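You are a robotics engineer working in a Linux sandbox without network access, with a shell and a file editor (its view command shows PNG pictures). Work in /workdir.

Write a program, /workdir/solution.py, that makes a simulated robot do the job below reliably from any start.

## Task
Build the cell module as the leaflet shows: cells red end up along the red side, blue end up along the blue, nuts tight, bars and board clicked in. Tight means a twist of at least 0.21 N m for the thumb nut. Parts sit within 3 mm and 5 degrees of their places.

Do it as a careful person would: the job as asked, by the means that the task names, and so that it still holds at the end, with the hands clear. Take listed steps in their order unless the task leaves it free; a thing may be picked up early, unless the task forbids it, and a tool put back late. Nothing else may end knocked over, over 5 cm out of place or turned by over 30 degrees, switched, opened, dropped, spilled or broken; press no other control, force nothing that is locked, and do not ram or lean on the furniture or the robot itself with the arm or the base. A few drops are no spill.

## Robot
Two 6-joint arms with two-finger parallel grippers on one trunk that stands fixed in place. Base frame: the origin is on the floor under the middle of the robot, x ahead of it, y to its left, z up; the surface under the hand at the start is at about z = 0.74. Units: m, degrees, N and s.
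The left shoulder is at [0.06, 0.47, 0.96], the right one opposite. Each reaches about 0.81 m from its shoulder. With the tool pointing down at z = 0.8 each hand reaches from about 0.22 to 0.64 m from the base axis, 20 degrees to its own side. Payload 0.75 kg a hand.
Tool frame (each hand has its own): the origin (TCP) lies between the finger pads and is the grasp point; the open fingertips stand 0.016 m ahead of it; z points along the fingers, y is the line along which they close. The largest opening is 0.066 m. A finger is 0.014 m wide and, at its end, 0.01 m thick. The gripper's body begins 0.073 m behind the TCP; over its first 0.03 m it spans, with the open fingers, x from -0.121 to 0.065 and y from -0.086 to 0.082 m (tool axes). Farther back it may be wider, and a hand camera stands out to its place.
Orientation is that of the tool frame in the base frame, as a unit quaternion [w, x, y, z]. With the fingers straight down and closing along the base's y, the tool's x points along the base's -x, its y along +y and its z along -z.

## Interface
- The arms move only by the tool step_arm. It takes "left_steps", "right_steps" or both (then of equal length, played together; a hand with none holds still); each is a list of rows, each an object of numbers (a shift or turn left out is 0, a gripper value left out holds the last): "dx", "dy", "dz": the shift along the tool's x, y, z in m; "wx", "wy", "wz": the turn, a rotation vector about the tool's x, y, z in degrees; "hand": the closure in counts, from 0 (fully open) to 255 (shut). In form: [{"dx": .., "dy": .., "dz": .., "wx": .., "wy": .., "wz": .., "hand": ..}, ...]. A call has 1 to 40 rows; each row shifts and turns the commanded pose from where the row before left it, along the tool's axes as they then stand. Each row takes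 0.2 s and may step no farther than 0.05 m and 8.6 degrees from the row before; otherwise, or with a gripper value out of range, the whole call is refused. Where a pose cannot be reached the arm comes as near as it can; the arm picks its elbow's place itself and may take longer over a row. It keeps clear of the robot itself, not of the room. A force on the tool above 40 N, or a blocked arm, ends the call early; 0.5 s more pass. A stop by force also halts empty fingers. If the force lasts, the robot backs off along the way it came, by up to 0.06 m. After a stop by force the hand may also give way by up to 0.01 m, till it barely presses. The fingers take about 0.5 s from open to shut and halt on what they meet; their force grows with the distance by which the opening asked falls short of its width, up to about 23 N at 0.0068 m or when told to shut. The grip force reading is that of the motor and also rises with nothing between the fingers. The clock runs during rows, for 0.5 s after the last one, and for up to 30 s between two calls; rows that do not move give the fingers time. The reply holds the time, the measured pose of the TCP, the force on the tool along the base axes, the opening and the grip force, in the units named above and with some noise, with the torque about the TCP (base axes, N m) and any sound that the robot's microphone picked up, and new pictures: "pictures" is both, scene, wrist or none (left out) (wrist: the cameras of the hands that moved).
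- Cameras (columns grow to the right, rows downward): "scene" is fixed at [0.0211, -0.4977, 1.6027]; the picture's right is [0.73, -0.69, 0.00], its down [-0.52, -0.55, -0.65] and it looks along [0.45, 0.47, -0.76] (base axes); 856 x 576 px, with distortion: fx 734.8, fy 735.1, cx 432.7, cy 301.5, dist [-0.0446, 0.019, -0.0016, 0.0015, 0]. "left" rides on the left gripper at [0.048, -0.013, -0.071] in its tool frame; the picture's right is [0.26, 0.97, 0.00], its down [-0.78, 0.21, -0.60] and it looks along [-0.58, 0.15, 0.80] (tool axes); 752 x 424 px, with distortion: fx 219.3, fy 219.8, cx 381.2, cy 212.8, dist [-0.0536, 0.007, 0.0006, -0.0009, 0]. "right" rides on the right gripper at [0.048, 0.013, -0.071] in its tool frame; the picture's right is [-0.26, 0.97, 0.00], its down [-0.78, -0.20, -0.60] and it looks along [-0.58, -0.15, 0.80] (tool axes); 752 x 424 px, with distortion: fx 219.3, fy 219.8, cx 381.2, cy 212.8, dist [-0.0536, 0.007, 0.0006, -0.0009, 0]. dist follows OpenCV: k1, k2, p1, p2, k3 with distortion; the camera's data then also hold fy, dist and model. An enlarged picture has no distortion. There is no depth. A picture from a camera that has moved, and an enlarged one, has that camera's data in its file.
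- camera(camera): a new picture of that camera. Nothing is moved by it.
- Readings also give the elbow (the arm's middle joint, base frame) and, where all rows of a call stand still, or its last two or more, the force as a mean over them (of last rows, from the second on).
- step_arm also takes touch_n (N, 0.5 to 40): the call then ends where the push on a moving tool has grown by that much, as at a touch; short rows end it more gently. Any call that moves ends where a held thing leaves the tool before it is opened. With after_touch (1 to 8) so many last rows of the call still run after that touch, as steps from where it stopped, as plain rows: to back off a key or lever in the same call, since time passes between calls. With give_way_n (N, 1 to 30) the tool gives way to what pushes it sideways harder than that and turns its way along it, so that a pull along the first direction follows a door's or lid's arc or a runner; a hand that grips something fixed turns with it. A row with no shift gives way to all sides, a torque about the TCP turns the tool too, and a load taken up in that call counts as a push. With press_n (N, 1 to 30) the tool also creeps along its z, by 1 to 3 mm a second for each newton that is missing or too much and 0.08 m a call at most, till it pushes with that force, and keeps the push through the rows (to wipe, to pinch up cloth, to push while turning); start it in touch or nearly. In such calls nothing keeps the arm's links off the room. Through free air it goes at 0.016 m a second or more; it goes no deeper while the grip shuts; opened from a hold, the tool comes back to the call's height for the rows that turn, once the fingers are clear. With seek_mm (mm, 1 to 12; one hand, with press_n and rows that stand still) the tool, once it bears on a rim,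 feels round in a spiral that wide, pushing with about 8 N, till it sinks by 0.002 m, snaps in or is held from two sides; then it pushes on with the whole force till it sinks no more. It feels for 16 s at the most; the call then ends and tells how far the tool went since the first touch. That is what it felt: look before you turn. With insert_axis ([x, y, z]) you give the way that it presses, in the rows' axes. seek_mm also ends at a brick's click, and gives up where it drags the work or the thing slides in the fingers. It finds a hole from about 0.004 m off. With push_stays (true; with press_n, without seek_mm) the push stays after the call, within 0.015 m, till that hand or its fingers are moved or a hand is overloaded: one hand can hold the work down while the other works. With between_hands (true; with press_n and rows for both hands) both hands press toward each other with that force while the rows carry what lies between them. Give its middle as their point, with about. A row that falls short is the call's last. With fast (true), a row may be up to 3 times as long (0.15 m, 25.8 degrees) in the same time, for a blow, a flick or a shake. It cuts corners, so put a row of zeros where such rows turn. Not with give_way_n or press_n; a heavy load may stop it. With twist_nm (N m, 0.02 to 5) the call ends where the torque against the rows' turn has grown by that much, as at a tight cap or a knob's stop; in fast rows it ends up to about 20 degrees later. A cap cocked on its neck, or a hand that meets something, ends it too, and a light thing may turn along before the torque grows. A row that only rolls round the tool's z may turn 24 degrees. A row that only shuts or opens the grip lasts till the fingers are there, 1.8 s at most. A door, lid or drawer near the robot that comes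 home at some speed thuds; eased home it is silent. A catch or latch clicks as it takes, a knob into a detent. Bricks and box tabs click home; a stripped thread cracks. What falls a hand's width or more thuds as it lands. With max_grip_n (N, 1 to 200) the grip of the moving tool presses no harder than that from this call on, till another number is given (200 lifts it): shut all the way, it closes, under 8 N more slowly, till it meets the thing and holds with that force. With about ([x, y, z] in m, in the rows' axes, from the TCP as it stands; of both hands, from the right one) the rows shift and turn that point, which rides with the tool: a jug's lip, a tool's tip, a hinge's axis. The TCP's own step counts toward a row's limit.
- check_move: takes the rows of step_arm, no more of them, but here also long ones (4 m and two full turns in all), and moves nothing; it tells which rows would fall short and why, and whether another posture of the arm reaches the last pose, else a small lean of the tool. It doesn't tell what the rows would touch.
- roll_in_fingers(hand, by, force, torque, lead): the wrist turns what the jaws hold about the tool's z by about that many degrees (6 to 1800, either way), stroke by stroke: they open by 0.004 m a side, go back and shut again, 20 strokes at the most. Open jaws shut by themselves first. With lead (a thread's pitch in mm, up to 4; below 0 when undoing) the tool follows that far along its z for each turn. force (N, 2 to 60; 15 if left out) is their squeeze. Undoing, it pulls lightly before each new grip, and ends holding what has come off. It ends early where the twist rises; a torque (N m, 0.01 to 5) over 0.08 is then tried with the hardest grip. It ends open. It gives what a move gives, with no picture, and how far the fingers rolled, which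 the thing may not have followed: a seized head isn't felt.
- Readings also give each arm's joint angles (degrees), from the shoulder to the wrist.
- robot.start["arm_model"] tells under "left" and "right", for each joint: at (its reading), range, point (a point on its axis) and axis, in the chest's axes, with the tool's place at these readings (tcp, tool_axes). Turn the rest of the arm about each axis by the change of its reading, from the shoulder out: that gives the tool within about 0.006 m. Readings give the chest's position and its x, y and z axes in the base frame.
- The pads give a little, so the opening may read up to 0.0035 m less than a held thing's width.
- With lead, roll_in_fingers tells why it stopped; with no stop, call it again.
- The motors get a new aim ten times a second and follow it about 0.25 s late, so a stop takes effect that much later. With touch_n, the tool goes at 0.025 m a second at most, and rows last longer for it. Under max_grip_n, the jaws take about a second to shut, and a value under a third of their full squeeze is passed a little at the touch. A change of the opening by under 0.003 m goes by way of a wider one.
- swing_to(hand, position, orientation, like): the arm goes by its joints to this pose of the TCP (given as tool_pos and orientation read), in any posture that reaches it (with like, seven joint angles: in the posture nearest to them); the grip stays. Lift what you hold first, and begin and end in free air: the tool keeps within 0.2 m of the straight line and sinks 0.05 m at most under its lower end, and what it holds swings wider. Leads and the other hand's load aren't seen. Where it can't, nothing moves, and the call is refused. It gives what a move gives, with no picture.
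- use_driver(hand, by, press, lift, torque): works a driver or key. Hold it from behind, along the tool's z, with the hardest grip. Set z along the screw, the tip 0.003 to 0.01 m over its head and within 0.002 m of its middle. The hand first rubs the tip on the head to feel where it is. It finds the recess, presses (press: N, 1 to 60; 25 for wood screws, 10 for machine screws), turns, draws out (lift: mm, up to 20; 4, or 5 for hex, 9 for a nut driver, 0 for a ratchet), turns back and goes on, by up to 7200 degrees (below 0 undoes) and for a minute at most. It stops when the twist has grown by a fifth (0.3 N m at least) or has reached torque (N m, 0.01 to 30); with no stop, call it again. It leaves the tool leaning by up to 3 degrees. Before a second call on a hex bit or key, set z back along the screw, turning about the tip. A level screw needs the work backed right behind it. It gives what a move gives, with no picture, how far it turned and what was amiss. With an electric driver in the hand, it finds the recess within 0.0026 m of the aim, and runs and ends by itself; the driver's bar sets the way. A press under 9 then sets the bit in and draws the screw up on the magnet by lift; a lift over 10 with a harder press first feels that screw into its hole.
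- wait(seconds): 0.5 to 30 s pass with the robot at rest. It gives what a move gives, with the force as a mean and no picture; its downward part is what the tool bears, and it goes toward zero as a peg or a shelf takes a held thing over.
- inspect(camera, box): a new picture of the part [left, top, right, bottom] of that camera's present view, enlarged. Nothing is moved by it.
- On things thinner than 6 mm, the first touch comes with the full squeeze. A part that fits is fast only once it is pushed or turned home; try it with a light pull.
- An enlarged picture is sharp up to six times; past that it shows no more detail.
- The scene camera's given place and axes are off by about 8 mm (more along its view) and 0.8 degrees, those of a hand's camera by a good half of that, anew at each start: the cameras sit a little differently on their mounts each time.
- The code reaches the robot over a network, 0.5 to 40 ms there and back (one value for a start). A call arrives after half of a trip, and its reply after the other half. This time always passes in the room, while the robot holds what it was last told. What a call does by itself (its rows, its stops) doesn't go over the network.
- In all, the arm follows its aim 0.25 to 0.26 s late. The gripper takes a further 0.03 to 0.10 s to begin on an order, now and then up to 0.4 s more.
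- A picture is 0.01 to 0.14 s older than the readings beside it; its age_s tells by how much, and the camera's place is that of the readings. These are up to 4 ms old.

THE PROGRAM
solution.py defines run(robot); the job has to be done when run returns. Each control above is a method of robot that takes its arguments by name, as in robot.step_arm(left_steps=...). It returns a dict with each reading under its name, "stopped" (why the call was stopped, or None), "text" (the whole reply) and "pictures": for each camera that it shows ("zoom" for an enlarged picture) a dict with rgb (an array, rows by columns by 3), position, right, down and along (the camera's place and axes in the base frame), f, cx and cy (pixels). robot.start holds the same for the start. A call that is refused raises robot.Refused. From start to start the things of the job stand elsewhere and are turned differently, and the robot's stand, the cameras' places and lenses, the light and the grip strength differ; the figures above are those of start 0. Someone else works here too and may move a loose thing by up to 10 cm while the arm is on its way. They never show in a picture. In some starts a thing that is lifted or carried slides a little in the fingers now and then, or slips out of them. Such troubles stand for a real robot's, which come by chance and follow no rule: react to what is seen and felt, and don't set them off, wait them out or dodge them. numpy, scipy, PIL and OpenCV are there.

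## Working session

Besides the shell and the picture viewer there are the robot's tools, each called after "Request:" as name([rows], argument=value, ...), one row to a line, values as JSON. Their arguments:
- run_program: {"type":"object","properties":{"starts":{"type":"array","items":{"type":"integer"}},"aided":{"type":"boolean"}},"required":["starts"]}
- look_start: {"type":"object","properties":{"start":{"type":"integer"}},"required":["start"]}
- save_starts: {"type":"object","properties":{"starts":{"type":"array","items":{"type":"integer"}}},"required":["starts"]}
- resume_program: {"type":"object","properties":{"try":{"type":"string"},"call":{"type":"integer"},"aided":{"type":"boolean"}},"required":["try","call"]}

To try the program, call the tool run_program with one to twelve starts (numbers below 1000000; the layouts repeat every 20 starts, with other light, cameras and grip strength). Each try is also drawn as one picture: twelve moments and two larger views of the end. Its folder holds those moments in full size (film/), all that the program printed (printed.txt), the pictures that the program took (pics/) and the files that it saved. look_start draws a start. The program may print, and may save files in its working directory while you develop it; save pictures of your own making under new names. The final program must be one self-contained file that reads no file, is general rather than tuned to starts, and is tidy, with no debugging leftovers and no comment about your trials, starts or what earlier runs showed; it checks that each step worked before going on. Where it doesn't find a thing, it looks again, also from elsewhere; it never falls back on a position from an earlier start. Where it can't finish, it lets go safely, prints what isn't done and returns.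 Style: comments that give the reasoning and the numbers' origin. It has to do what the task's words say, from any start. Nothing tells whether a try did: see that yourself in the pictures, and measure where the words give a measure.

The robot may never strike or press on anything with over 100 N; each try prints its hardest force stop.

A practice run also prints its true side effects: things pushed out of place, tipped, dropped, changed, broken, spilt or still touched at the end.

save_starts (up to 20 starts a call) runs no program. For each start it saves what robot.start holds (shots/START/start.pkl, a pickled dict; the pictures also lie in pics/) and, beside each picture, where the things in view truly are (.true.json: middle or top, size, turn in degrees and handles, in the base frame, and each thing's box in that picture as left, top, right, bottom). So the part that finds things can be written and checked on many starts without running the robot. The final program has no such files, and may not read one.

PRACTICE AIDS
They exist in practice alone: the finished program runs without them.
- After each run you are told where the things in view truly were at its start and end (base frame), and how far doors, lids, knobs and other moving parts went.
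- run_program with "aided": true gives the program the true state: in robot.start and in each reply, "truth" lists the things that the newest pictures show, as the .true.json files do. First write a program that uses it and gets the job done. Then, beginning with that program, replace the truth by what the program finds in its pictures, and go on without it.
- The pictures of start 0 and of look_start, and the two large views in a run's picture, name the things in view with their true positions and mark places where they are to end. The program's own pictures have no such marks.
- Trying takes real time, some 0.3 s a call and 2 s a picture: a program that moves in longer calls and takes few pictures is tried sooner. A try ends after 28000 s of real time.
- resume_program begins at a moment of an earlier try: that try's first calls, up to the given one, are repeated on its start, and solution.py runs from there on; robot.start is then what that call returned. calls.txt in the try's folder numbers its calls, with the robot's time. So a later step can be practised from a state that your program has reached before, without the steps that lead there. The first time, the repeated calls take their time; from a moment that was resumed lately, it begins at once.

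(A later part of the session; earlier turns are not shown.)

View /workdir/v/a.png

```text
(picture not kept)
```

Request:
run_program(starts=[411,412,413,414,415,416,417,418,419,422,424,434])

```text
start 411: the program ran to its end; ended at 1366 s after 961 calls; force stops 1, the hardest at 40 N; side effects: none; picture: runs/037_start411/film.png
truly, at the start (base frame, m): black cell holder middle [0.398, -0.064, 0.788], turned -32.0 degrees; round cell middle [0.304, 0.301, 0.775], turned 64.0 degrees; round cell middle [0.44, 0.19, 0.78], turned -89.0 degrees; round cell middle [0.441, 0.14, 0.78], turned -89.0 degrees; round cell middle [0.442, 0.09, 0.78], turned -89.0 degrees; round cell middle [0.494, 0.241, 0.78], turned -89.0 degrees; round cell middle [0.495, 0.191, 0.78], turned -89.0 degrees; round cell middle [0.496, 0.141, 0.78], turned -89.0 degrees; round cell middle [0.497, 0.091, 0.78], turned -89.0 degrees; cooling strip middle [0.57, 0.006, 0.762], turned -28.0 degrees; white top holder middle [0.339, -0.262, 0.756], turned -83.0 degrees; thumb nut middle [0.475, -0.21, 0.749], turned -99.0 degrees; red collector bar middle [0.461, -0.381, 0.755], turned 133.0 degrees; thumb nut middle [0.693, -0.268, 0.749], turned -94.0 degrees; blue collector bar middle [0.55, -0.331, 0.755], turned -74.0 degrees; green monitor board middle [0.616, -0.189, 0.764], turned -111.0 degrees
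truly, at the end (base frame, m): black cell holder middle [0.397, -0.061, 0.788], turned -33.0 degrees; round cell middle [0.399, -0.033, 0.781], turned -129.0 degrees; round cell middle [0.378, -0.019, 0.781], turned 64.0 degrees; round cell middle [0.417, -0.101, 0.781], turned 175.0 degrees; round cell middle [0.395, -0.088, 0.781], turned -157.0 degrees; round cell middle [0.421, -0.047, 0.781], turned 15.0 degrees; round cell middle [0.443, -0.062, 0.781], turned 17.0 degrees; round cell middle [0.352, -0.059, 0.781], turned 49.0 degrees; round cell middle [0.373, -0.073, 0.781], turned -89.0 degrees; cooling strip middle [0.397, -0.061, 0.768], turned 147.0 degrees; white top holder middle [0.398, -0.06, 0.824], turned -33.0 degrees; thumb nut middle [0.338, -0.022, 0.831], turned 7.0 degrees; red collector bar middle [0.383, -0.083, 0.837], turned 147.0 degrees; thumb nut middle [0.456, -0.099, 0.83], turned -75.0 degrees; blue collector bar middle [0.413, -0.037, 0.837], turned -33.0 degrees; green monitor board middle [0.398, -0.06, 0.848], turned -33.0 degrees
A nut is tight; the wrist read 0.41 N m.
A nut is tight; the wrist read 0.42 N m.
A nut is tight; the wrist read 0.45 N m.
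The module is built.

start 412: the program ran to its end; ended at 1436 s after 994 calls; force stops 0; side effects: none; picture: runs/037_start412/film.png
truly, at the start (base frame, m): black cell holder middle [0.315, -0.108, 0.788], turned -109.0 degrees; round cell middle [0.301, 0.285, 0.775], turned 76.0 degrees; round cell middle [0.405, 0.236, 0.78], turned -101.0 degrees; round cell middle [0.395, 0.187, 0.78], turned -101.0 degrees; round cell middle [0.386, 0.138, 0.78], turned -101.0 degrees; round cell middle [0.468, 0.275, 0.78], turned -101.0 degrees; round cell middle [0.459, 0.226, 0.78], turned -101.0 degrees; round cell middle [0.449, 0.177, 0.78], turned -101.0 degrees; round cell middle [0.436, 0.063, 0.775], turned 136.0 degrees; cooling strip middle [0.565, 0.008, 0.762], turned -22.0 degrees; white top holder middle [0.407, -0.319, 0.756], turned -67.0 degrees; thumb nut middle [0.545, -0.263, 0.749], turned 141.0 degrees; red collector bar middle [0.443, -0.146, 0.755], turned 107.0 degrees; thumb nut middle [0.509, -0.059, 0.749], turned 130.0 degrees; blue collector bar middle [0.618, -0.265, 0.755], turned -60.0 degrees; green monitor board middle [0.55, -0.152, 0.764], turned -105.0 degrees
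truly, at the end (base frame, m): black cell holder middle [0.315, -0.108, 0.788], turned -108.0 degrees; round cell middle [0.304, -0.063, 0.781], turned 74.0 degrees; round cell middle [0.342, -0.103, 0.781], turned 136.0 degrees; round cell middle [0.349, -0.078, 0.781], turned 109.0 degrees; round cell middle [0.288, -0.112, 0.781], turned -77.0 degrees; round cell middle [0.28, -0.137, 0.781], turned -150.0 degrees; round cell middle [0.334, -0.127, 0.781], turned 105.0 degrees; round cell middle [0.326, -0.152, 0.781], turned 123.0 degrees; round cell middle [0.296, -0.088, 0.781], turned 76.0 degrees; cooling strip middle [0.315, -0.108, 0.768], turned 72.0 degrees; white top holder middle [0.315, -0.108, 0.824], turned -108.0 degrees; thumb nut middle [0.337, -0.041, 0.83], turned 180.0 degrees; red collector bar middle [0.289, -0.099, 0.837], turned 72.0 degrees; thumb nut middle [0.292, -0.174, 0.83], turned 71.0 degrees; blue collector bar middle [0.341, -0.116, 0.836], turned -108.0 degrees; green monitor board middle [0.315, -0.108, 0.848], turned -108.0 degrees
A nut is tight; the wrist read 0.40 N m.
A nut is tight; the wrist read 0.48 N m.
A nut is tight; the wrist read 0.54 N m.
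The module is built.

start 413: the program ran to its end; ended at 1461 s after 995 calls; force stops 0; side effects: none; picture: runs/037_start413/film.png
truly, at the start (base frame, m): black cell holder middle [0.388, 0.059, 0.788], turned -154.0 degrees; round cell middle [0.408, 0.387, 0.775], turned -14.0 degrees; round cell middle [0.402, 0.275, 0.78], turned -90.0 degrees; round cell middle [0.402, 0.225, 0.78], turned -90.0 degrees; round cell middle [0.402, 0.175, 0.78], turned -90.0 degrees; round cell middle [0.585, 0.328, 0.775], turned -92.0 degrees; round cell middle [0.457, 0.275, 0.78], turned -90.0 degrees; round cell middle [0.457, 0.225, 0.78], turned -90.0 degrees; cooling strip middle [0.615, 0.062, 0.762], turned 112.0 degrees; white top holder middle [0.389, -0.303, 0.756], turned 81.0 degrees; thumb nut middle [0.467, -0.072, 0.749], turned -54.0 degrees; red collector bar middle [0.489, -0.146, 0.755], turned 153.0 degrees; thumb nut middle [0.636, -0.265, 0.749], turned -84.0 degrees; blue collector bar middle [0.627, -0.143, 0.755], turned -174.0 degrees; green monitor board middle [0.603, -0.043, 0.764], turned -85.0 degrees; cell rack middle [0.43, 0.25, 0.751], turned -90.0 degrees
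truly, at the end (base frame, m): black cell holder middle [0.387, 0.061, 0.788], turned -153.0 degrees; round cell middle [0.411, 0.099, 0.781], turned -58.0 degrees; round cell middle [0.365, 0.076, 0.781], turned -33.0 degrees; round cell middle [0.388, 0.088, 0.781], turned -19.0 degrees; round cell middle [0.342, 0.065, 0.781], turned -8.0 degrees; round cell middle [0.433, 0.057, 0.781], turned 168.0 degrees; round cell middle [0.41, 0.045, 0.781], turned 84.0 degrees; round cell middle [0.386, 0.034, 0.781], turned 105.0 degrees; round cell middle [0.364, 0.022, 0.781], turned -164.0 degrees; cooling strip middle [0.387, 0.061, 0.768], turned -153.0 degrees; white top holder middle [0.388, 0.06, 0.824], turned -153.0 degrees; thumb nut middle [0.45, 0.092, 0.83], turned 6.0 degrees; red collector bar middle [0.375, 0.085, 0.837], turned -153.0 degrees; thumb nut middle [0.325, 0.029, 0.83], turned -151.0 degrees; blue collector bar middle [0.4, 0.035, 0.836], turned -153.0 degrees; green monitor board middle [0.388, 0.06, 0.848], turned 27.0 degrees
Trouble: the top was no longer where it had been seen.
A nut is tight; the wrist read 0.41 N m.
A nut is tight; the wrist read 0.40 N m.
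A nut is tight; the wrist read 0.46 N m.
The module is built.

start 414: the program ran to its end; ended at 1385 s after 951 calls; force stops 0; side effects: none; picture: runs/037_start414/film.png
truly, at the start (base frame, m): black cell holder middle [0.378, -0.071, 0.788], turned -45.0 degrees; round cell middle [0.308, 0.355, 0.775], turned 142.0 degrees; round cell middle [0.349, 0.184, 0.78], turned -91.0 degrees; round cell middle [0.347, 0.134, 0.78], turned -91.0 degrees; round cell middle [0.346, 0.084, 0.78], turned -91.0 degrees; round cell middle [0.405, 0.232, 0.78], turned -91.0 degrees; round cell middle [0.404, 0.182, 0.78], turned -91.0 degrees; round cell middle [0.402, 0.132, 0.78], turned -91.0 degrees; round cell middle [0.51, 0.003, 0.775], turned -11.0 degrees; cooling strip middle [0.557, 0.065, 0.762], turned -85.0 degrees; white top holder middle [0.338, -0.402, 0.756], turned -98.0 degrees; thumb nut middle [0.55, -0.074, 0.749], turned 34.0 degrees; red collector bar middle [0.459, -0.275, 0.755], turned 96.0 degrees; thumb nut middle [0.512, -0.231, 0.749], turned 106.0 degrees; blue collector bar middle [0.469, -0.402, 0.755], turned -119.0 degrees; green monitor board middle [0.639, -0.081, 0.764], turned -101.0 degrees
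truly, at the end (base frame, m): black cell holder middle [0.379, -0.071, 0.788], turned -44.0 degrees; round cell middle [0.368, -0.026, 0.781], turned -160.0 degrees; round cell middle [0.386, -0.045, 0.781], turned 177.0 degrees; round cell middle [0.353, -0.079, 0.781], turned -74.0 degrees; round cell middle [0.335, -0.06, 0.781], turned -102.0 degrees; round cell middle [0.405, -0.062, 0.781], turned 168.0 degrees; round cell middle [0.425, -0.081, 0.781], turned 13.0 degrees; round cell middle [0.391, -0.115, 0.781], turned -172.0 degrees; round cell middle [0.372, -0.097, 0.781], turned -11.0 degrees; cooling strip middle [0.379, -0.071, 0.768], turned -44.0 degrees; white top holder middle [0.38, -0.071, 0.824], turned -44.0 degrees; thumb nut middle [0.429, -0.12, 0.83], turned 7.0 degrees; red collector bar middle [0.36, -0.091, 0.837], turned 136.0 degrees; thumb nut middle [0.329, -0.022, 0.831], turned -102.0 degrees; blue collector bar middle [0.399, -0.051, 0.837], turned -44.0 degrees; green monitor board middle [0.38, -0.071, 0.848], turned 135.0 degrees
A nut is tight; the wrist read 0.43 N m.
A nut is tight; the wrist read 0.42 N m.
A nut is tight; the wrist read 0.43 N m.
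The module is built.

start 415: the program ran to its end; ended at 1335 s after 930 calls; force stops 0; side effects: none; picture: runs/037_start415/film.png
truly, at the start (base frame, m): black cell holder middle [0.326, -0.052, 0.788], turned -121.0 degrees; round cell middle [0.451, 0.302, 0.775], turned 166.0 degrees; round cell middle [0.324, 0.221, 0.78], turned -100.0 degrees; round cell middle [0.316, 0.172, 0.78], turned -100.0 degrees; round cell middle [0.308, 0.123, 0.78], turned -100.0 degrees; round cell middle [0.387, 0.262, 0.78], turned -100.0 degrees; round cell middle [0.379, 0.212, 0.78], turned -100.0 degrees; round cell middle [0.37, 0.163, 0.78], turned -100.0 degrees; round cell middle [0.447, -0.107, 0.775], turned 161.0 degrees; cooling strip middle [0.614, 0.156, 0.762], turned 13.0 degrees; white top holder middle [0.363, -0.314, 0.756], turned 141.0 degrees; thumb nut middle [0.461, -0.047, 0.749], turned 30.0 degrees; red collector bar middle [0.542, -0.372, 0.755], turned 31.0 degrees; thumb nut middle [0.486, -0.197, 0.749], turned 64.0 degrees; blue collector bar middle [0.58, -0.286, 0.755], turned 30.0 degrees; green monitor board middle [0.596, -0.102, 0.764], turned -61.0 degrees
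truly, at the end (base frame, m): black cell holder middle [0.323, -0.052, 0.788], turned -119.0 degrees; round cell middle [0.363, -0.029, 0.781], turned -129.0 degrees; round cell middle [0.295, -0.052, 0.781], turned -169.0 degrees; round cell middle [0.284, -0.075, 0.781], turned -175.0 degrees; round cell middle [0.32, -0.007, 0.781], turned -51.0 degrees; round cell middle [0.325, -0.097, 0.781], turned 115.0 degrees; round cell middle [0.338, -0.075, 0.781], turned 97.0 degrees; round cell middle [0.35, -0.052, 0.781], turned 94.0 degrees; round cell middle [0.308, -0.029, 0.781], turned -172.0 degrees; cooling strip middle [0.323, -0.052, 0.768], turned -119.0 degrees; white top holder middle [0.323, -0.052, 0.824], turned -119.0 degrees; thumb nut middle [0.289, -0.113, 0.83], turned -22.0 degrees; red collector bar middle [0.299, -0.039, 0.836], turned 62.0 degrees; thumb nut middle [0.357, 0.01, 0.83], turned 89.0 degrees; blue collector bar middle [0.347, -0.065, 0.837], turned 62.0 degrees; green monitor board middle [0.323, -0.052, 0.848], turned -119.0 degrees
A nut is tight; the wrist read 0.41 N m.
A nut is tight; the wrist read 0.41 N m.
A nut is tight; the wrist read 0.43 N m.
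The module is built.

start 416: the program ran to its end; ended at 1348 s after 922 calls; force stops 0; side effects: none; picture: runs/037_start416/film.png
truly, at the start (base frame, m): black cell holder middle [0.33, -0.05, 0.788], turned -90.0 degrees; round cell middle [0.322, 0.359, 0.775], turned 41.0 degrees; round cell middle [0.349, 0.277, 0.78], turned -101.0 degrees; round cell middle [0.339, 0.228, 0.78], turned -101.0 degrees; round cell middle [0.308, 0.065, 0.775], turned 119.0 degrees; round cell middle [0.412, 0.316, 0.78], turned -101.0 degrees; round cell middle [0.403, 0.267, 0.78], turned -101.0 degrees; round cell middle [0.393, 0.218, 0.78], turned -101.0 degrees; round cell middle [0.394, 0.089, 0.775], turned 23.0 degrees; cooling strip middle [0.598, 0.128, 0.762], turned 13.0 degrees; white top holder middle [0.365, -0.282, 0.756], turned -108.0 degrees; thumb nut middle [0.463, -0.234, 0.749], turned 50.0 degrees; red collector bar middle [0.435, -0.086, 0.755], turned -82.0 degrees; thumb nut middle [0.517, -0.395, 0.749], turned -45.0 degrees; blue collector bar middle [0.552, -0.267, 0.755], turned -5.0 degrees; green monitor board middle [0.565, -0.006, 0.764], turned -52.0 degrees
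truly, at the end (base frame, m): black cell holder middle [0.329, -0.05, 0.788], turned -91.0 degrees; round cell middle [0.306, -0.012, 0.781], turned 80.0 degrees; round cell middle [0.354, -0.012, 0.781], turned 128.0 degrees; round cell middle [0.354, -0.038, 0.781], turned 137.0 degrees; round cell middle [0.306, -0.063, 0.781], turned 85.0 degrees; round cell middle [0.306, -0.037, 0.781], turned -115.0 degrees; round cell middle [0.353, -0.064, 0.781], turned 118.0 degrees; round cell middle [0.353, -0.09, 0.781], turned 125.0 degrees; round cell middle [0.305, -0.09, 0.781], turned -19.0 degrees; cooling strip middle [0.329, -0.051, 0.768], turned -91.0 degrees; white top holder middle [0.33, -0.051, 0.824], turned -91.0 degrees; thumb nut middle [0.33, 0.02, 0.831], turned -125.0 degrees; red collector bar middle [0.302, -0.051, 0.837], turned 90.0 degrees; thumb nut middle [0.329, -0.121, 0.83], turned -40.0 degrees; blue collector bar middle [0.357, -0.051, 0.837], turned -91.0 degrees; green monitor board middle [0.33, -0.051, 0.848], turned -91.0 degrees
A nut is tight; the wrist read 0.43 N m.
A nut is tight; the wrist read 0.41 N m.
A nut is tight; the wrist read 0.49 N m.
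The module is built.

start 417: the program ran to its end; ended at 1470 s after 1041 calls; force stops 0; side effects: none; picture: runs/037_start417/film.png
truly, at the start (base frame, m): black cell holder middle [0.336, -0.119, 0.788], turned -20.0 degrees; round cell middle [0.453, 0.253, 0.775], turned -16.0 degrees; round cell middle [0.284, 0.159, 0.78], turned -92.0 degrees; round cell middle [0.282, 0.109, 0.78], turned -92.0 degrees; round cell middle [0.28, 0.059, 0.78], turned -92.0 degrees; round cell middle [0.341, 0.207, 0.78], turned -92.0 degrees; round cell middle [0.339, 0.157, 0.78], turned -92.0 degrees; round cell middle [0.337, 0.107, 0.78], turned -92.0 degrees; round cell middle [0.401, 0.085, 0.775], turned 62.0 degrees; cooling strip middle [0.534, -0.067, 0.762], turned -149.0 degrees; white top holder middle [0.371, -0.386, 0.756], turned 83.0 degrees; thumb nut middle [0.469, -0.194, 0.749], turned -153.0 degrees; red collector bar middle [0.367, -0.245, 0.755], turned -14.0 degrees; thumb nut middle [0.495, -0.269, 0.749], turned -121.0 degrees; blue collector bar middle [0.55, -0.302, 0.755], turned 86.0 degrees; green monitor board middle [0.55, -0.178, 0.764], turned -90.0 degrees
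truly, at the end (base frame, m): black cell holder middle [0.337, -0.119, 0.788], turned -20.0 degrees; round cell middle [0.309, -0.084, 0.781], turned 16.0 degrees; round cell middle [0.333, -0.092, 0.781], turned 33.0 degrees; round cell middle [0.317, -0.137, 0.781], turned -19.0 degrees; round cell middle [0.293, -0.129, 0.781], turned -75.0 degrees; round cell middle [0.382, -0.109, 0.781], turned 27.0 degrees; round cell middle [0.358, -0.101, 0.781], turned -165.0 degrees; round cell middle [0.342, -0.146, 0.781], turned 177.0 degrees; round cell middle [0.366, -0.154, 0.781], turned -16.0 degrees; cooling strip middle [0.337, -0.119, 0.768], turned 161.0 degrees; white top holder middle [0.338, -0.119, 0.824], turned -19.0 degrees; thumb nut middle [0.403, -0.143, 0.83], turned 150.0 degrees; red collector bar middle [0.329, -0.145, 0.836], turned -19.0 degrees; thumb nut middle [0.271, -0.096, 0.831], turned -66.0 degrees; blue collector bar middle [0.347, -0.093, 0.837], turned -19.0 degrees; green monitor board middle [0.338, -0.119, 0.848], turned -19.0 degrees
Trouble: the cell wouldn't go in.
Trouble: the nut was no longer where it had been seen.
A nut is tight; the wrist read 0.44 N m.
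A nut is tight; the wrist read 0.42 N m.
A nut is tight; the wrist read 0.45 N m.
The module is built.

start 418: the program ran to its end; ended at 1496 s after 1017 calls; force stops 0; side effects: none; picture: runs/037_start418/film.png
truly, at the start (base frame, m): black cell holder middle [0.375, -0.141, 0.788], turned -175.0 degrees; round cell middle [0.338, 0.156, 0.775], turned -43.0 degrees; round cell middle [0.505, 0.186, 0.78], turned -89.0 degrees; round cell middle [0.505, 0.136, 0.78], turned -89.0 degrees; round cell middle [0.506, 0.086, 0.78], turned -89.0 degrees; round cell middle [0.559, 0.237, 0.78], turned -89.0 degrees; round cell middle [0.56, 0.187, 0.78], turned -89.0 degrees; round cell middle [0.56, 0.137, 0.78], turned -89.0 degrees; round cell middle [0.419, 0.003, 0.775], turned 51.0 degrees; cooling strip middle [0.58, -0.024, 0.762], turned 173.0 degrees; white top holder middle [0.379, -0.348, 0.756], turned 132.0 degrees; thumb nut middle [0.55, -0.269, 0.749], turned -151.0 degrees; red collector bar middle [0.412, -0.227, 0.755], turned 178.0 degrees; thumb nut middle [0.639, -0.306, 0.749], turned -14.0 degrees; blue collector bar middle [0.534, -0.374, 0.755], turned -168.0 degrees; green monitor board middle [0.582, -0.195, 0.764], turned -83.0 degrees
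truly, at the end (base frame, m): black cell holder middle [0.377, -0.142, 0.788], turned -174.0 degrees; round cell middle [0.388, -0.117, 0.781], turned -94.0 degrees; round cell middle [0.336, -0.123, 0.781], turned -159.0 degrees; round cell middle [0.362, -0.12, 0.781], turned -136.0 degrees; round cell middle [0.367, -0.168, 0.781], turned 69.0 degrees; round cell middle [0.419, -0.162, 0.781], turned 122.0 degrees; round cell middle [0.393, -0.165, 0.781], turned 49.0 degrees; round cell middle [0.341, -0.17, 0.781], turned -129.0 degrees; round cell middle [0.414, -0.115, 0.781], turned -88.0 degrees; cooling strip middle [0.377, -0.142, 0.768], turned -174.0 degrees; white top holder middle [0.377, -0.143, 0.824], turned -174.0 degrees; thumb nut middle [0.447, -0.135, 0.831], turned 135.0 degrees; red collector bar middle [0.374, -0.116, 0.837], turned -174.0 degrees; thumb nut middle [0.308, -0.15, 0.83], turned -143.0 degrees; blue collector bar middle [0.38, -0.171, 0.837], turned -174.0 degrees; green monitor board middle [0.377, -0.143, 0.848], turned 6.0 degrees
A nut is tight; the wrist read 0.50 N m.
A nut is tight; the wrist read 0.40 N m.
A nut is tight; the wrist read 0.47 N m.
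The module is built.

start 419: the program ran to its end; ended at 1365 s after 941 calls; force stops 0; side effects: none; picture: runs/037_start419/film.png
truly, at the start (base frame, m): black cell holder middle [0.363, -0.09, 0.788], turned 89.0 degrees; round cell middle [0.279, 0.355, 0.775], turned 147.0 degrees; round cell middle [0.385, 0.255, 0.78], turned -92.0 degrees; round cell middle [0.383, 0.205, 0.78], turned -92.0 degrees; round cell middle [0.381, 0.155, 0.78], turned -92.0 degrees; round cell middle [0.442, 0.303, 0.78], turned -92.0 degrees; round cell middle [0.44, 0.253, 0.78], turned -92.0 degrees; round cell middle [0.438, 0.203, 0.78], turned -92.0 degrees; round cell middle [0.505, 0.106, 0.775], turned 63.0 degrees; cooling strip middle [0.283, 0.152, 0.762], turned 72.0 degrees; white top holder middle [0.337, -0.316, 0.756], turned -66.0 degrees; thumb nut middle [0.483, -0.099, 0.749], turned -15.0 degrees; red collector bar middle [0.47, -0.261, 0.755], turned -30.0 degrees; thumb nut middle [0.463, -0.157, 0.749], turned 163.0 degrees; blue collector bar middle [0.585, -0.221, 0.755], turned -174.0 degrees; green monitor board middle [0.581, -0.014, 0.764], turned -121.0 degrees
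truly, at the end (base frame, m): black cell holder middle [0.359, -0.096, 0.788], turned 89.0 degrees; round cell middle [0.335, -0.109, 0.781], turned -92.0 degrees; round cell middle [0.335, -0.135, 0.781], turned 165.0 degrees; round cell middle [0.384, -0.084, 0.781], turned -101.0 degrees; round cell middle [0.383, -0.135, 0.781], turned 41.0 degrees; round cell middle [0.336, -0.083, 0.781], turned 128.0 degrees; round cell middle [0.336, -0.057, 0.781], turned 142.0 degrees; round cell middle [0.384, -0.058, 0.781], turned 65.0 degrees; round cell middle [0.383, -0.11, 0.781], turned 38.0 degrees; cooling strip middle [0.359, -0.096, 0.768], turned -91.0 degrees; white top holder middle [0.359, -0.096, 0.824], turned 89.0 degrees; thumb nut middle [0.358, -0.166, 0.831], turned -144.0 degrees; red collector bar middle [0.387, -0.096, 0.837], turned -91.0 degrees; thumb nut middle [0.361, -0.026, 0.83], turned -13.0 degrees; blue collector bar middle [0.332, -0.095, 0.837], turned 89.0 degrees; green monitor board middle [0.359, -0.096, 0.848], turned -91.0 degrees
A nut is tight; the wrist read 0.42 N m.
A nut is tight; the wrist read 0.40 N m.
A nut is tight; the wrist read 0.43 N m.
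The module is built.

start 422: the program ran to its end; ended at 1662 s after 1201 calls; force stops 0; side effects: none; picture: runs/037_start422/film.png
truly, at the start (base frame, m): black cell holder middle [0.436, -0.086, 0.788], turned -93.0 degrees; round cell middle [0.378, 0.261, 0.775], turned 169.0 degrees; round cell middle [0.452, 0.225, 0.78], turned -90.0 degrees; round cell middle [0.452, 0.175, 0.78], turned -90.0 degrees; round cell middle [0.501, 0.042, 0.775], turned -5.0 degrees; round cell middle [0.653, 0.225, 0.775], turned -53.0 degrees; round cell middle [0.507, 0.225, 0.78], turned -90.0 degrees; round cell middle [0.507, 0.175, 0.78], turned -90.0 degrees; round cell middle [0.694, -0.072, 0.775], turned 160.0 degrees; cooling strip middle [0.607, 0.145, 0.762], turned -148.0 degrees; white top holder middle [0.431, -0.324, 0.756], turned -90.0 degrees; thumb nut middle [0.609, -0.034, 0.749], turned 128.0 degrees; red collector bar middle [0.522, -0.185, 0.755], turned 90.0 degrees; thumb nut middle [0.615, -0.236, 0.749], turned -76.0 degrees; blue collector bar middle [0.549, -0.418, 0.755], turned 57.0 degrees; green monitor board middle [0.569, -0.161, 0.764], turned -82.0 degrees
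truly, at the end (base frame, m): black cell holder middle [0.418, -0.092, 0.788], turned -83.0 degrees; round cell middle [0.44, -0.076, 0.781], turned -118.0 degrees; round cell middle [0.39, -0.056, 0.781], turned -77.0 degrees; round cell middle [0.399, -0.133, 0.781], turned 118.0 degrees; round cell middle [0.443, -0.102, 0.781], turned 53.0 degrees; round cell middle [0.392, -0.082, 0.781], turned -117.0 degrees; round cell middle [0.437, -0.051, 0.781], turned 153.0 degrees; round cell middle [0.395, -0.108, 0.781], turned -62.0 degrees; cooling strip middle [0.418, -0.092, 0.768], turned -83.0 degrees; white top holder middle [0.418, -0.092, 0.824], turned -83.0 degrees; thumb nut middle [0.426, -0.162, 0.83], turned 151.0 degrees; red collector bar middle [0.391, -0.095, 0.837], turned 97.0 degrees; thumb nut middle [0.41, -0.023, 0.831], turned -38.0 degrees; blue collector bar middle [0.446, -0.089, 0.836], turned 97.0 degrees; green monitor board middle [0.419, -0.092, 0.848], turned -83.0 degrees; cell rack middle [0.48, 0.2, 0.751], turned -90.0 degrees
Trouble: the nut was no longer where it had been seen.
A nut is tight; the wrist read 0.46 N m.
A nut is tight; the wrist read 0.37 N m.
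A nut is tight; the wrist read 0.41 N m.
The module is built.

start 424: the program ran to its end; ended at 1683 s after 1107 calls; force stops 0; side effects: none; picture: runs/037_start424/film.png
truly, at the start (base frame, m): black cell holder middle [0.395, 0.055, 0.788], turned -6.0 degrees; round cell middle [0.349, 0.368, 0.775], turned -115.0 degrees; round cell middle [0.373, 0.316, 0.78], turned -111.0 degrees; round cell middle [0.355, 0.27, 0.78], turned -111.0 degrees; round cell middle [0.338, 0.223, 0.78], turned -111.0 degrees; round cell middle [0.442, 0.344, 0.78], turned -111.0 degrees; round cell middle [0.424, 0.297, 0.78], turned -111.0 degrees; round cell middle [0.407, 0.25, 0.78], turned -111.0 degrees; round cell middle [0.526, 0.12, 0.775], turned -140.0 degrees; cooling strip middle [0.366, -0.08, 0.762], turned 135.0 degrees; white top holder middle [0.384, -0.239, 0.756], turned 81.0 degrees; thumb nut middle [0.457, -0.047, 0.749], turned -96.0 degrees; red collector bar middle [0.549, -0.189, 0.755], turned 157.0 degrees; thumb nut middle [0.655, -0.105, 0.749], turned -146.0 degrees; blue collector bar middle [0.53, -0.361, 0.755], turned 118.0 degrees; green monitor board middle [0.599, 0.033, 0.764], turned -105.0 degrees
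truly, at the end (base frame, m): black cell holder middle [0.391, 0.071, 0.788], turned 3.0 degrees; round cell middle [0.431, 0.049, 0.781], turned -94.0 degrees; round cell middle [0.405, 0.048, 0.781], turned -93.0 degrees; round cell middle [0.379, 0.047, 0.781], turned -44.0 degrees; round cell middle [0.351, 0.093, 0.781], turned -61.0 degrees; round cell middle [0.353, 0.045, 0.781], turned -43.0 degrees; round cell middle [0.377, 0.094, 0.781], turned 159.0 degrees; round cell middle [0.403, 0.096, 0.781], turned -150.0 degrees; cooling strip middle [0.391, 0.071, 0.768], turned 3.0 degrees; white top holder middle [0.391, 0.071, 0.824], turned 3.0 degrees; thumb nut middle [0.321, 0.068, 0.83], turned 63.0 degrees; red collector bar middle [0.392, 0.044, 0.837], turned -177.0 degrees; thumb nut middle [0.461, 0.075, 0.83], turned 134.0 degrees; blue collector bar middle [0.39, 0.099, 0.836], turned 3.0 degrees; green monitor board middle [0.391, 0.071, 0.848], turned -177.0 degrees; cell rack middle [0.39, 0.283, 0.751], turned -111.0 degrees
A nut is tight; the wrist read 0.45 N m.
A nut is tight; the wrist read 0.41 N m.
A nut is tight; the wrist read 0.45 N m.
The module is built.

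start 434: the program ran to its end; ended at 1328 s after 898 calls; force stops 0; side effects: none; picture: runs/037_start434/film.png
truly, at the start (base frame, m): black cell holder middle [0.378, -0.071, 0.788], turned -45.0 degrees; round cell middle [0.308, 0.355, 0.775], turned 142.0 degrees; round cell middle [0.349, 0.183, 0.78], turned -91.0 degrees; round cell middle [0.347, 0.133, 0.78], turned -91.0 degrees; round cell middle [0.346, 0.084, 0.78], turned -91.0 degrees; round cell middle [0.405, 0.232, 0.78], turned -91.0 degrees; round cell middle [0.404, 0.182, 0.78], turned -91.0 degrees; round cell middle [0.402, 0.132, 0.78], turned -91.0 degrees; round cell middle [0.51, 0.003, 0.775], turned -11.0 degrees; cooling strip middle [0.557, 0.065, 0.762], turned -85.0 degrees; white top holder middle [0.338, -0.402, 0.756], turned -98.0 degrees; thumb nut middle [0.55, -0.074, 0.749], turned 34.0 degrees; red collector bar middle [0.459, -0.275, 0.755], turned 96.0 degrees; thumb nut middle [0.512, -0.232, 0.749], turned 106.0 degrees; blue collector bar middle [0.469, -0.402, 0.755], turned -119.0 degrees; green monitor board middle [0.639, -0.082, 0.764], turned -101.0 degrees
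truly, at the end (base frame, m): black cell holder middle [0.378, -0.074, 0.788], turned -45.0 degrees; round cell middle [0.387, -0.048, 0.781], turned -39.0 degrees; round cell middle [0.368, -0.03, 0.781], turned 52.0 degrees; round cell middle [0.389, -0.118, 0.781], turned 158.0 degrees; round cell middle [0.352, -0.082, 0.781], turned -68.0 degrees; round cell middle [0.423, -0.085, 0.781], turned 15.0 degrees; round cell middle [0.405, -0.067, 0.781], turned 159.0 degrees; round cell middle [0.334, -0.063, 0.781], turned 27.0 degrees; round cell middle [0.37, -0.1, 0.781], turned -12.0 degrees; cooling strip middle [0.378, -0.074, 0.768], turned -45.0 degrees; white top holder middle [0.379, -0.074, 0.824], turned -45.0 degrees; thumb nut middle [0.428, -0.124, 0.83], turned -16.0 degrees; red collector bar middle [0.36, -0.093, 0.837], turned 135.0 degrees; thumb nut middle [0.329, -0.025, 0.831], turned -130.0 degrees; blue collector bar middle [0.399, -0.055, 0.837], turned -45.0 degrees; green monitor board middle [0.379, -0.074, 0.848], turned 135.0 degrees
A nut is tight; the wrist read 0.40 N m.
A nut is tight; the wrist read 0.40 N m.
A nut is tight; the wrist read 0.42 N m.
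The module is built.
```

```bash
cd /workdir && python dev/polarity.py 037; cmp solution.py runs/037_start411/solution.py && cmp solution.py runs/036_start394/solution.py && echo "solution.py is the file that was tried"; grep -n -E '^(import|from) ' solution.py; grep -n -i -E 'open\(|pickle|truth|\.note\(|\.report|# dev|imwrite|/workdir|start [0-9]|trial|earlier run' solution.py; echo ---; cat runs/03[67]_start*/printed.txt | grep -v 'nut is tight' | sort | uniq -c; cat runs/03[67]_start*/printed.txt | grep -o 'read 0\.[0-9]*' | sort | sed -n '1p;$p'
```

```text
solution.py is the file that was tried
18:import functools
19:import itertools
20:import re
22:import cv2
23:import numpy as np
24:from scipy.spatial.transform import Rotation
839:    # 27 unknowns for each arm and 6 for each of 19 things, with room for a few guesses on trial.
---
     24 The module is built.
      1 Trouble: the cell slipped out of the right hand.
      1 Trouble: the cell wouldn't go in.
      1 Trouble: the left arm was stopped: stopped in row 10 (left hand): the held thing left the tool; the commanded pose is now the measured one.
      4 Trouble: the nut was no longer where it had been seen.
      1 Trouble: the right arm can't reach a pose on its way.
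      1 Trouble: the strip slipped out of the left hand.
      1 Trouble: the strip wasn't between the fingers.
      1 Trouble: the top was no longer where it had been seen.
read 0.36
read 0.54
```

View /workdir/v/a.png

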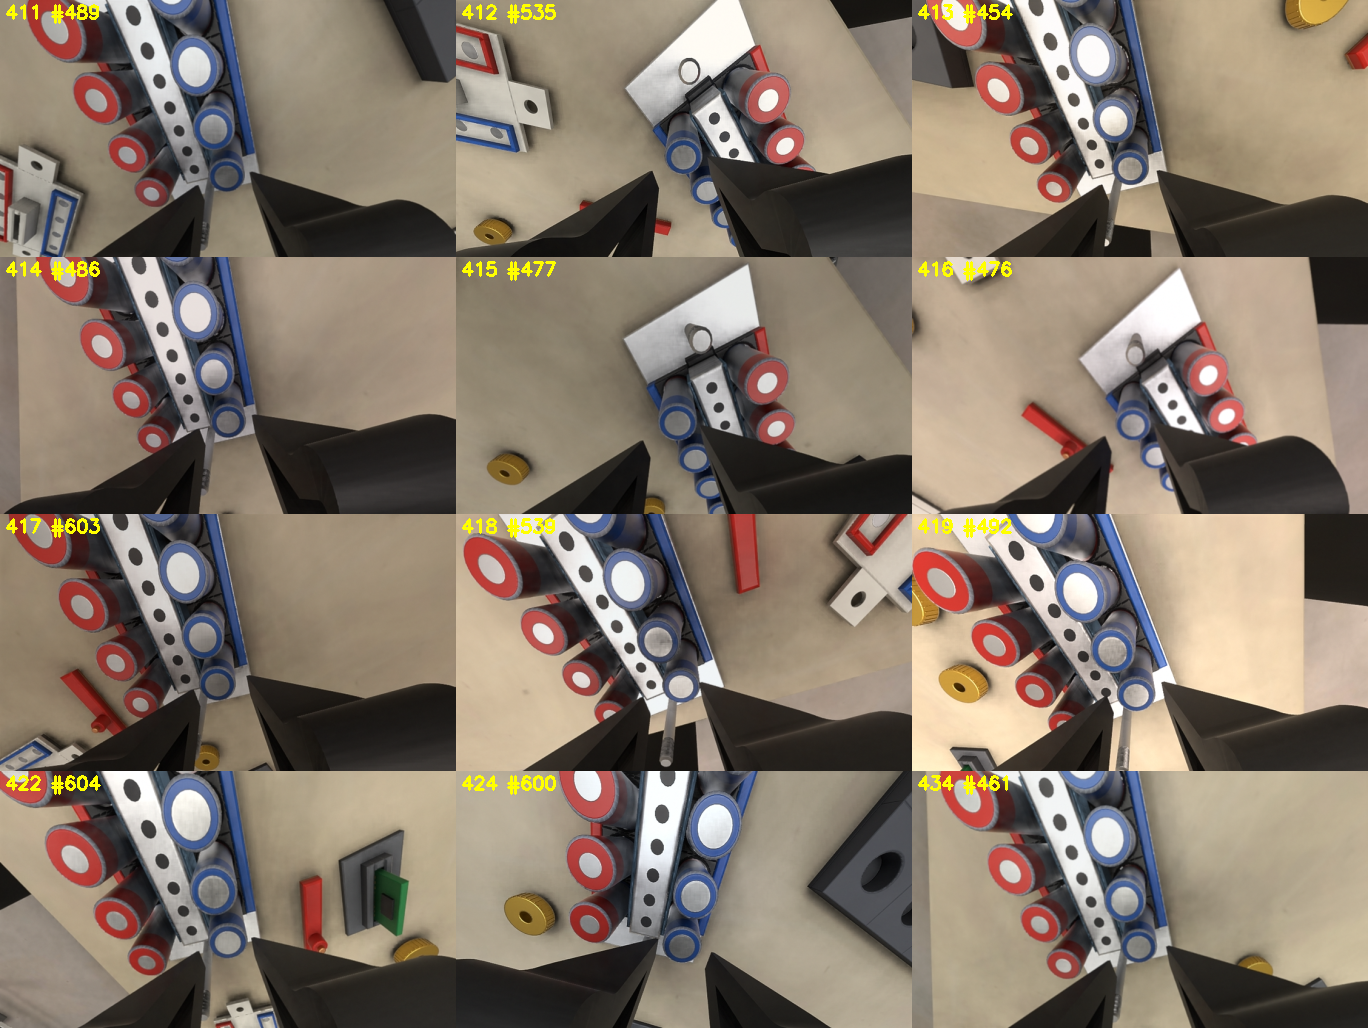

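View /workdir/v/b.png

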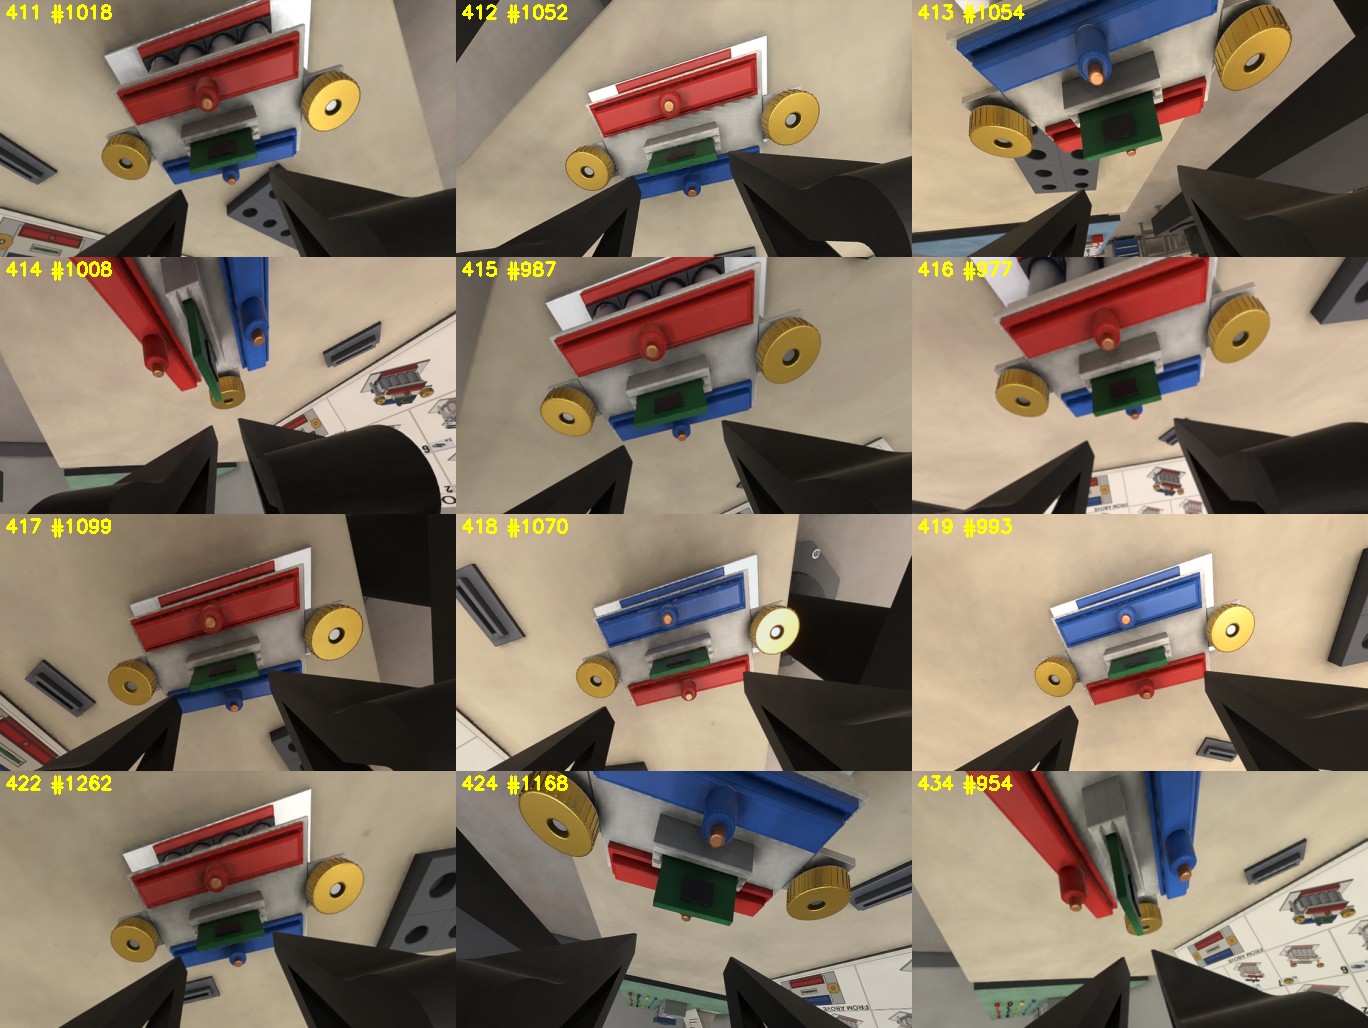

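```bash
cd /workdir; cmp solution.py final.py && echo same; wc -l solution.py; python3 -m py_compile solution.py && echo compiles; grep -nE "open\(|np\.load|imread|pickle|truth" solution.py | head; ls -dt */ | head
```

```text
same
2568 solution.py
compiles
__pycache__/
runs/
dev/
old/
src/
v/
shots/
pics/
start0/
```

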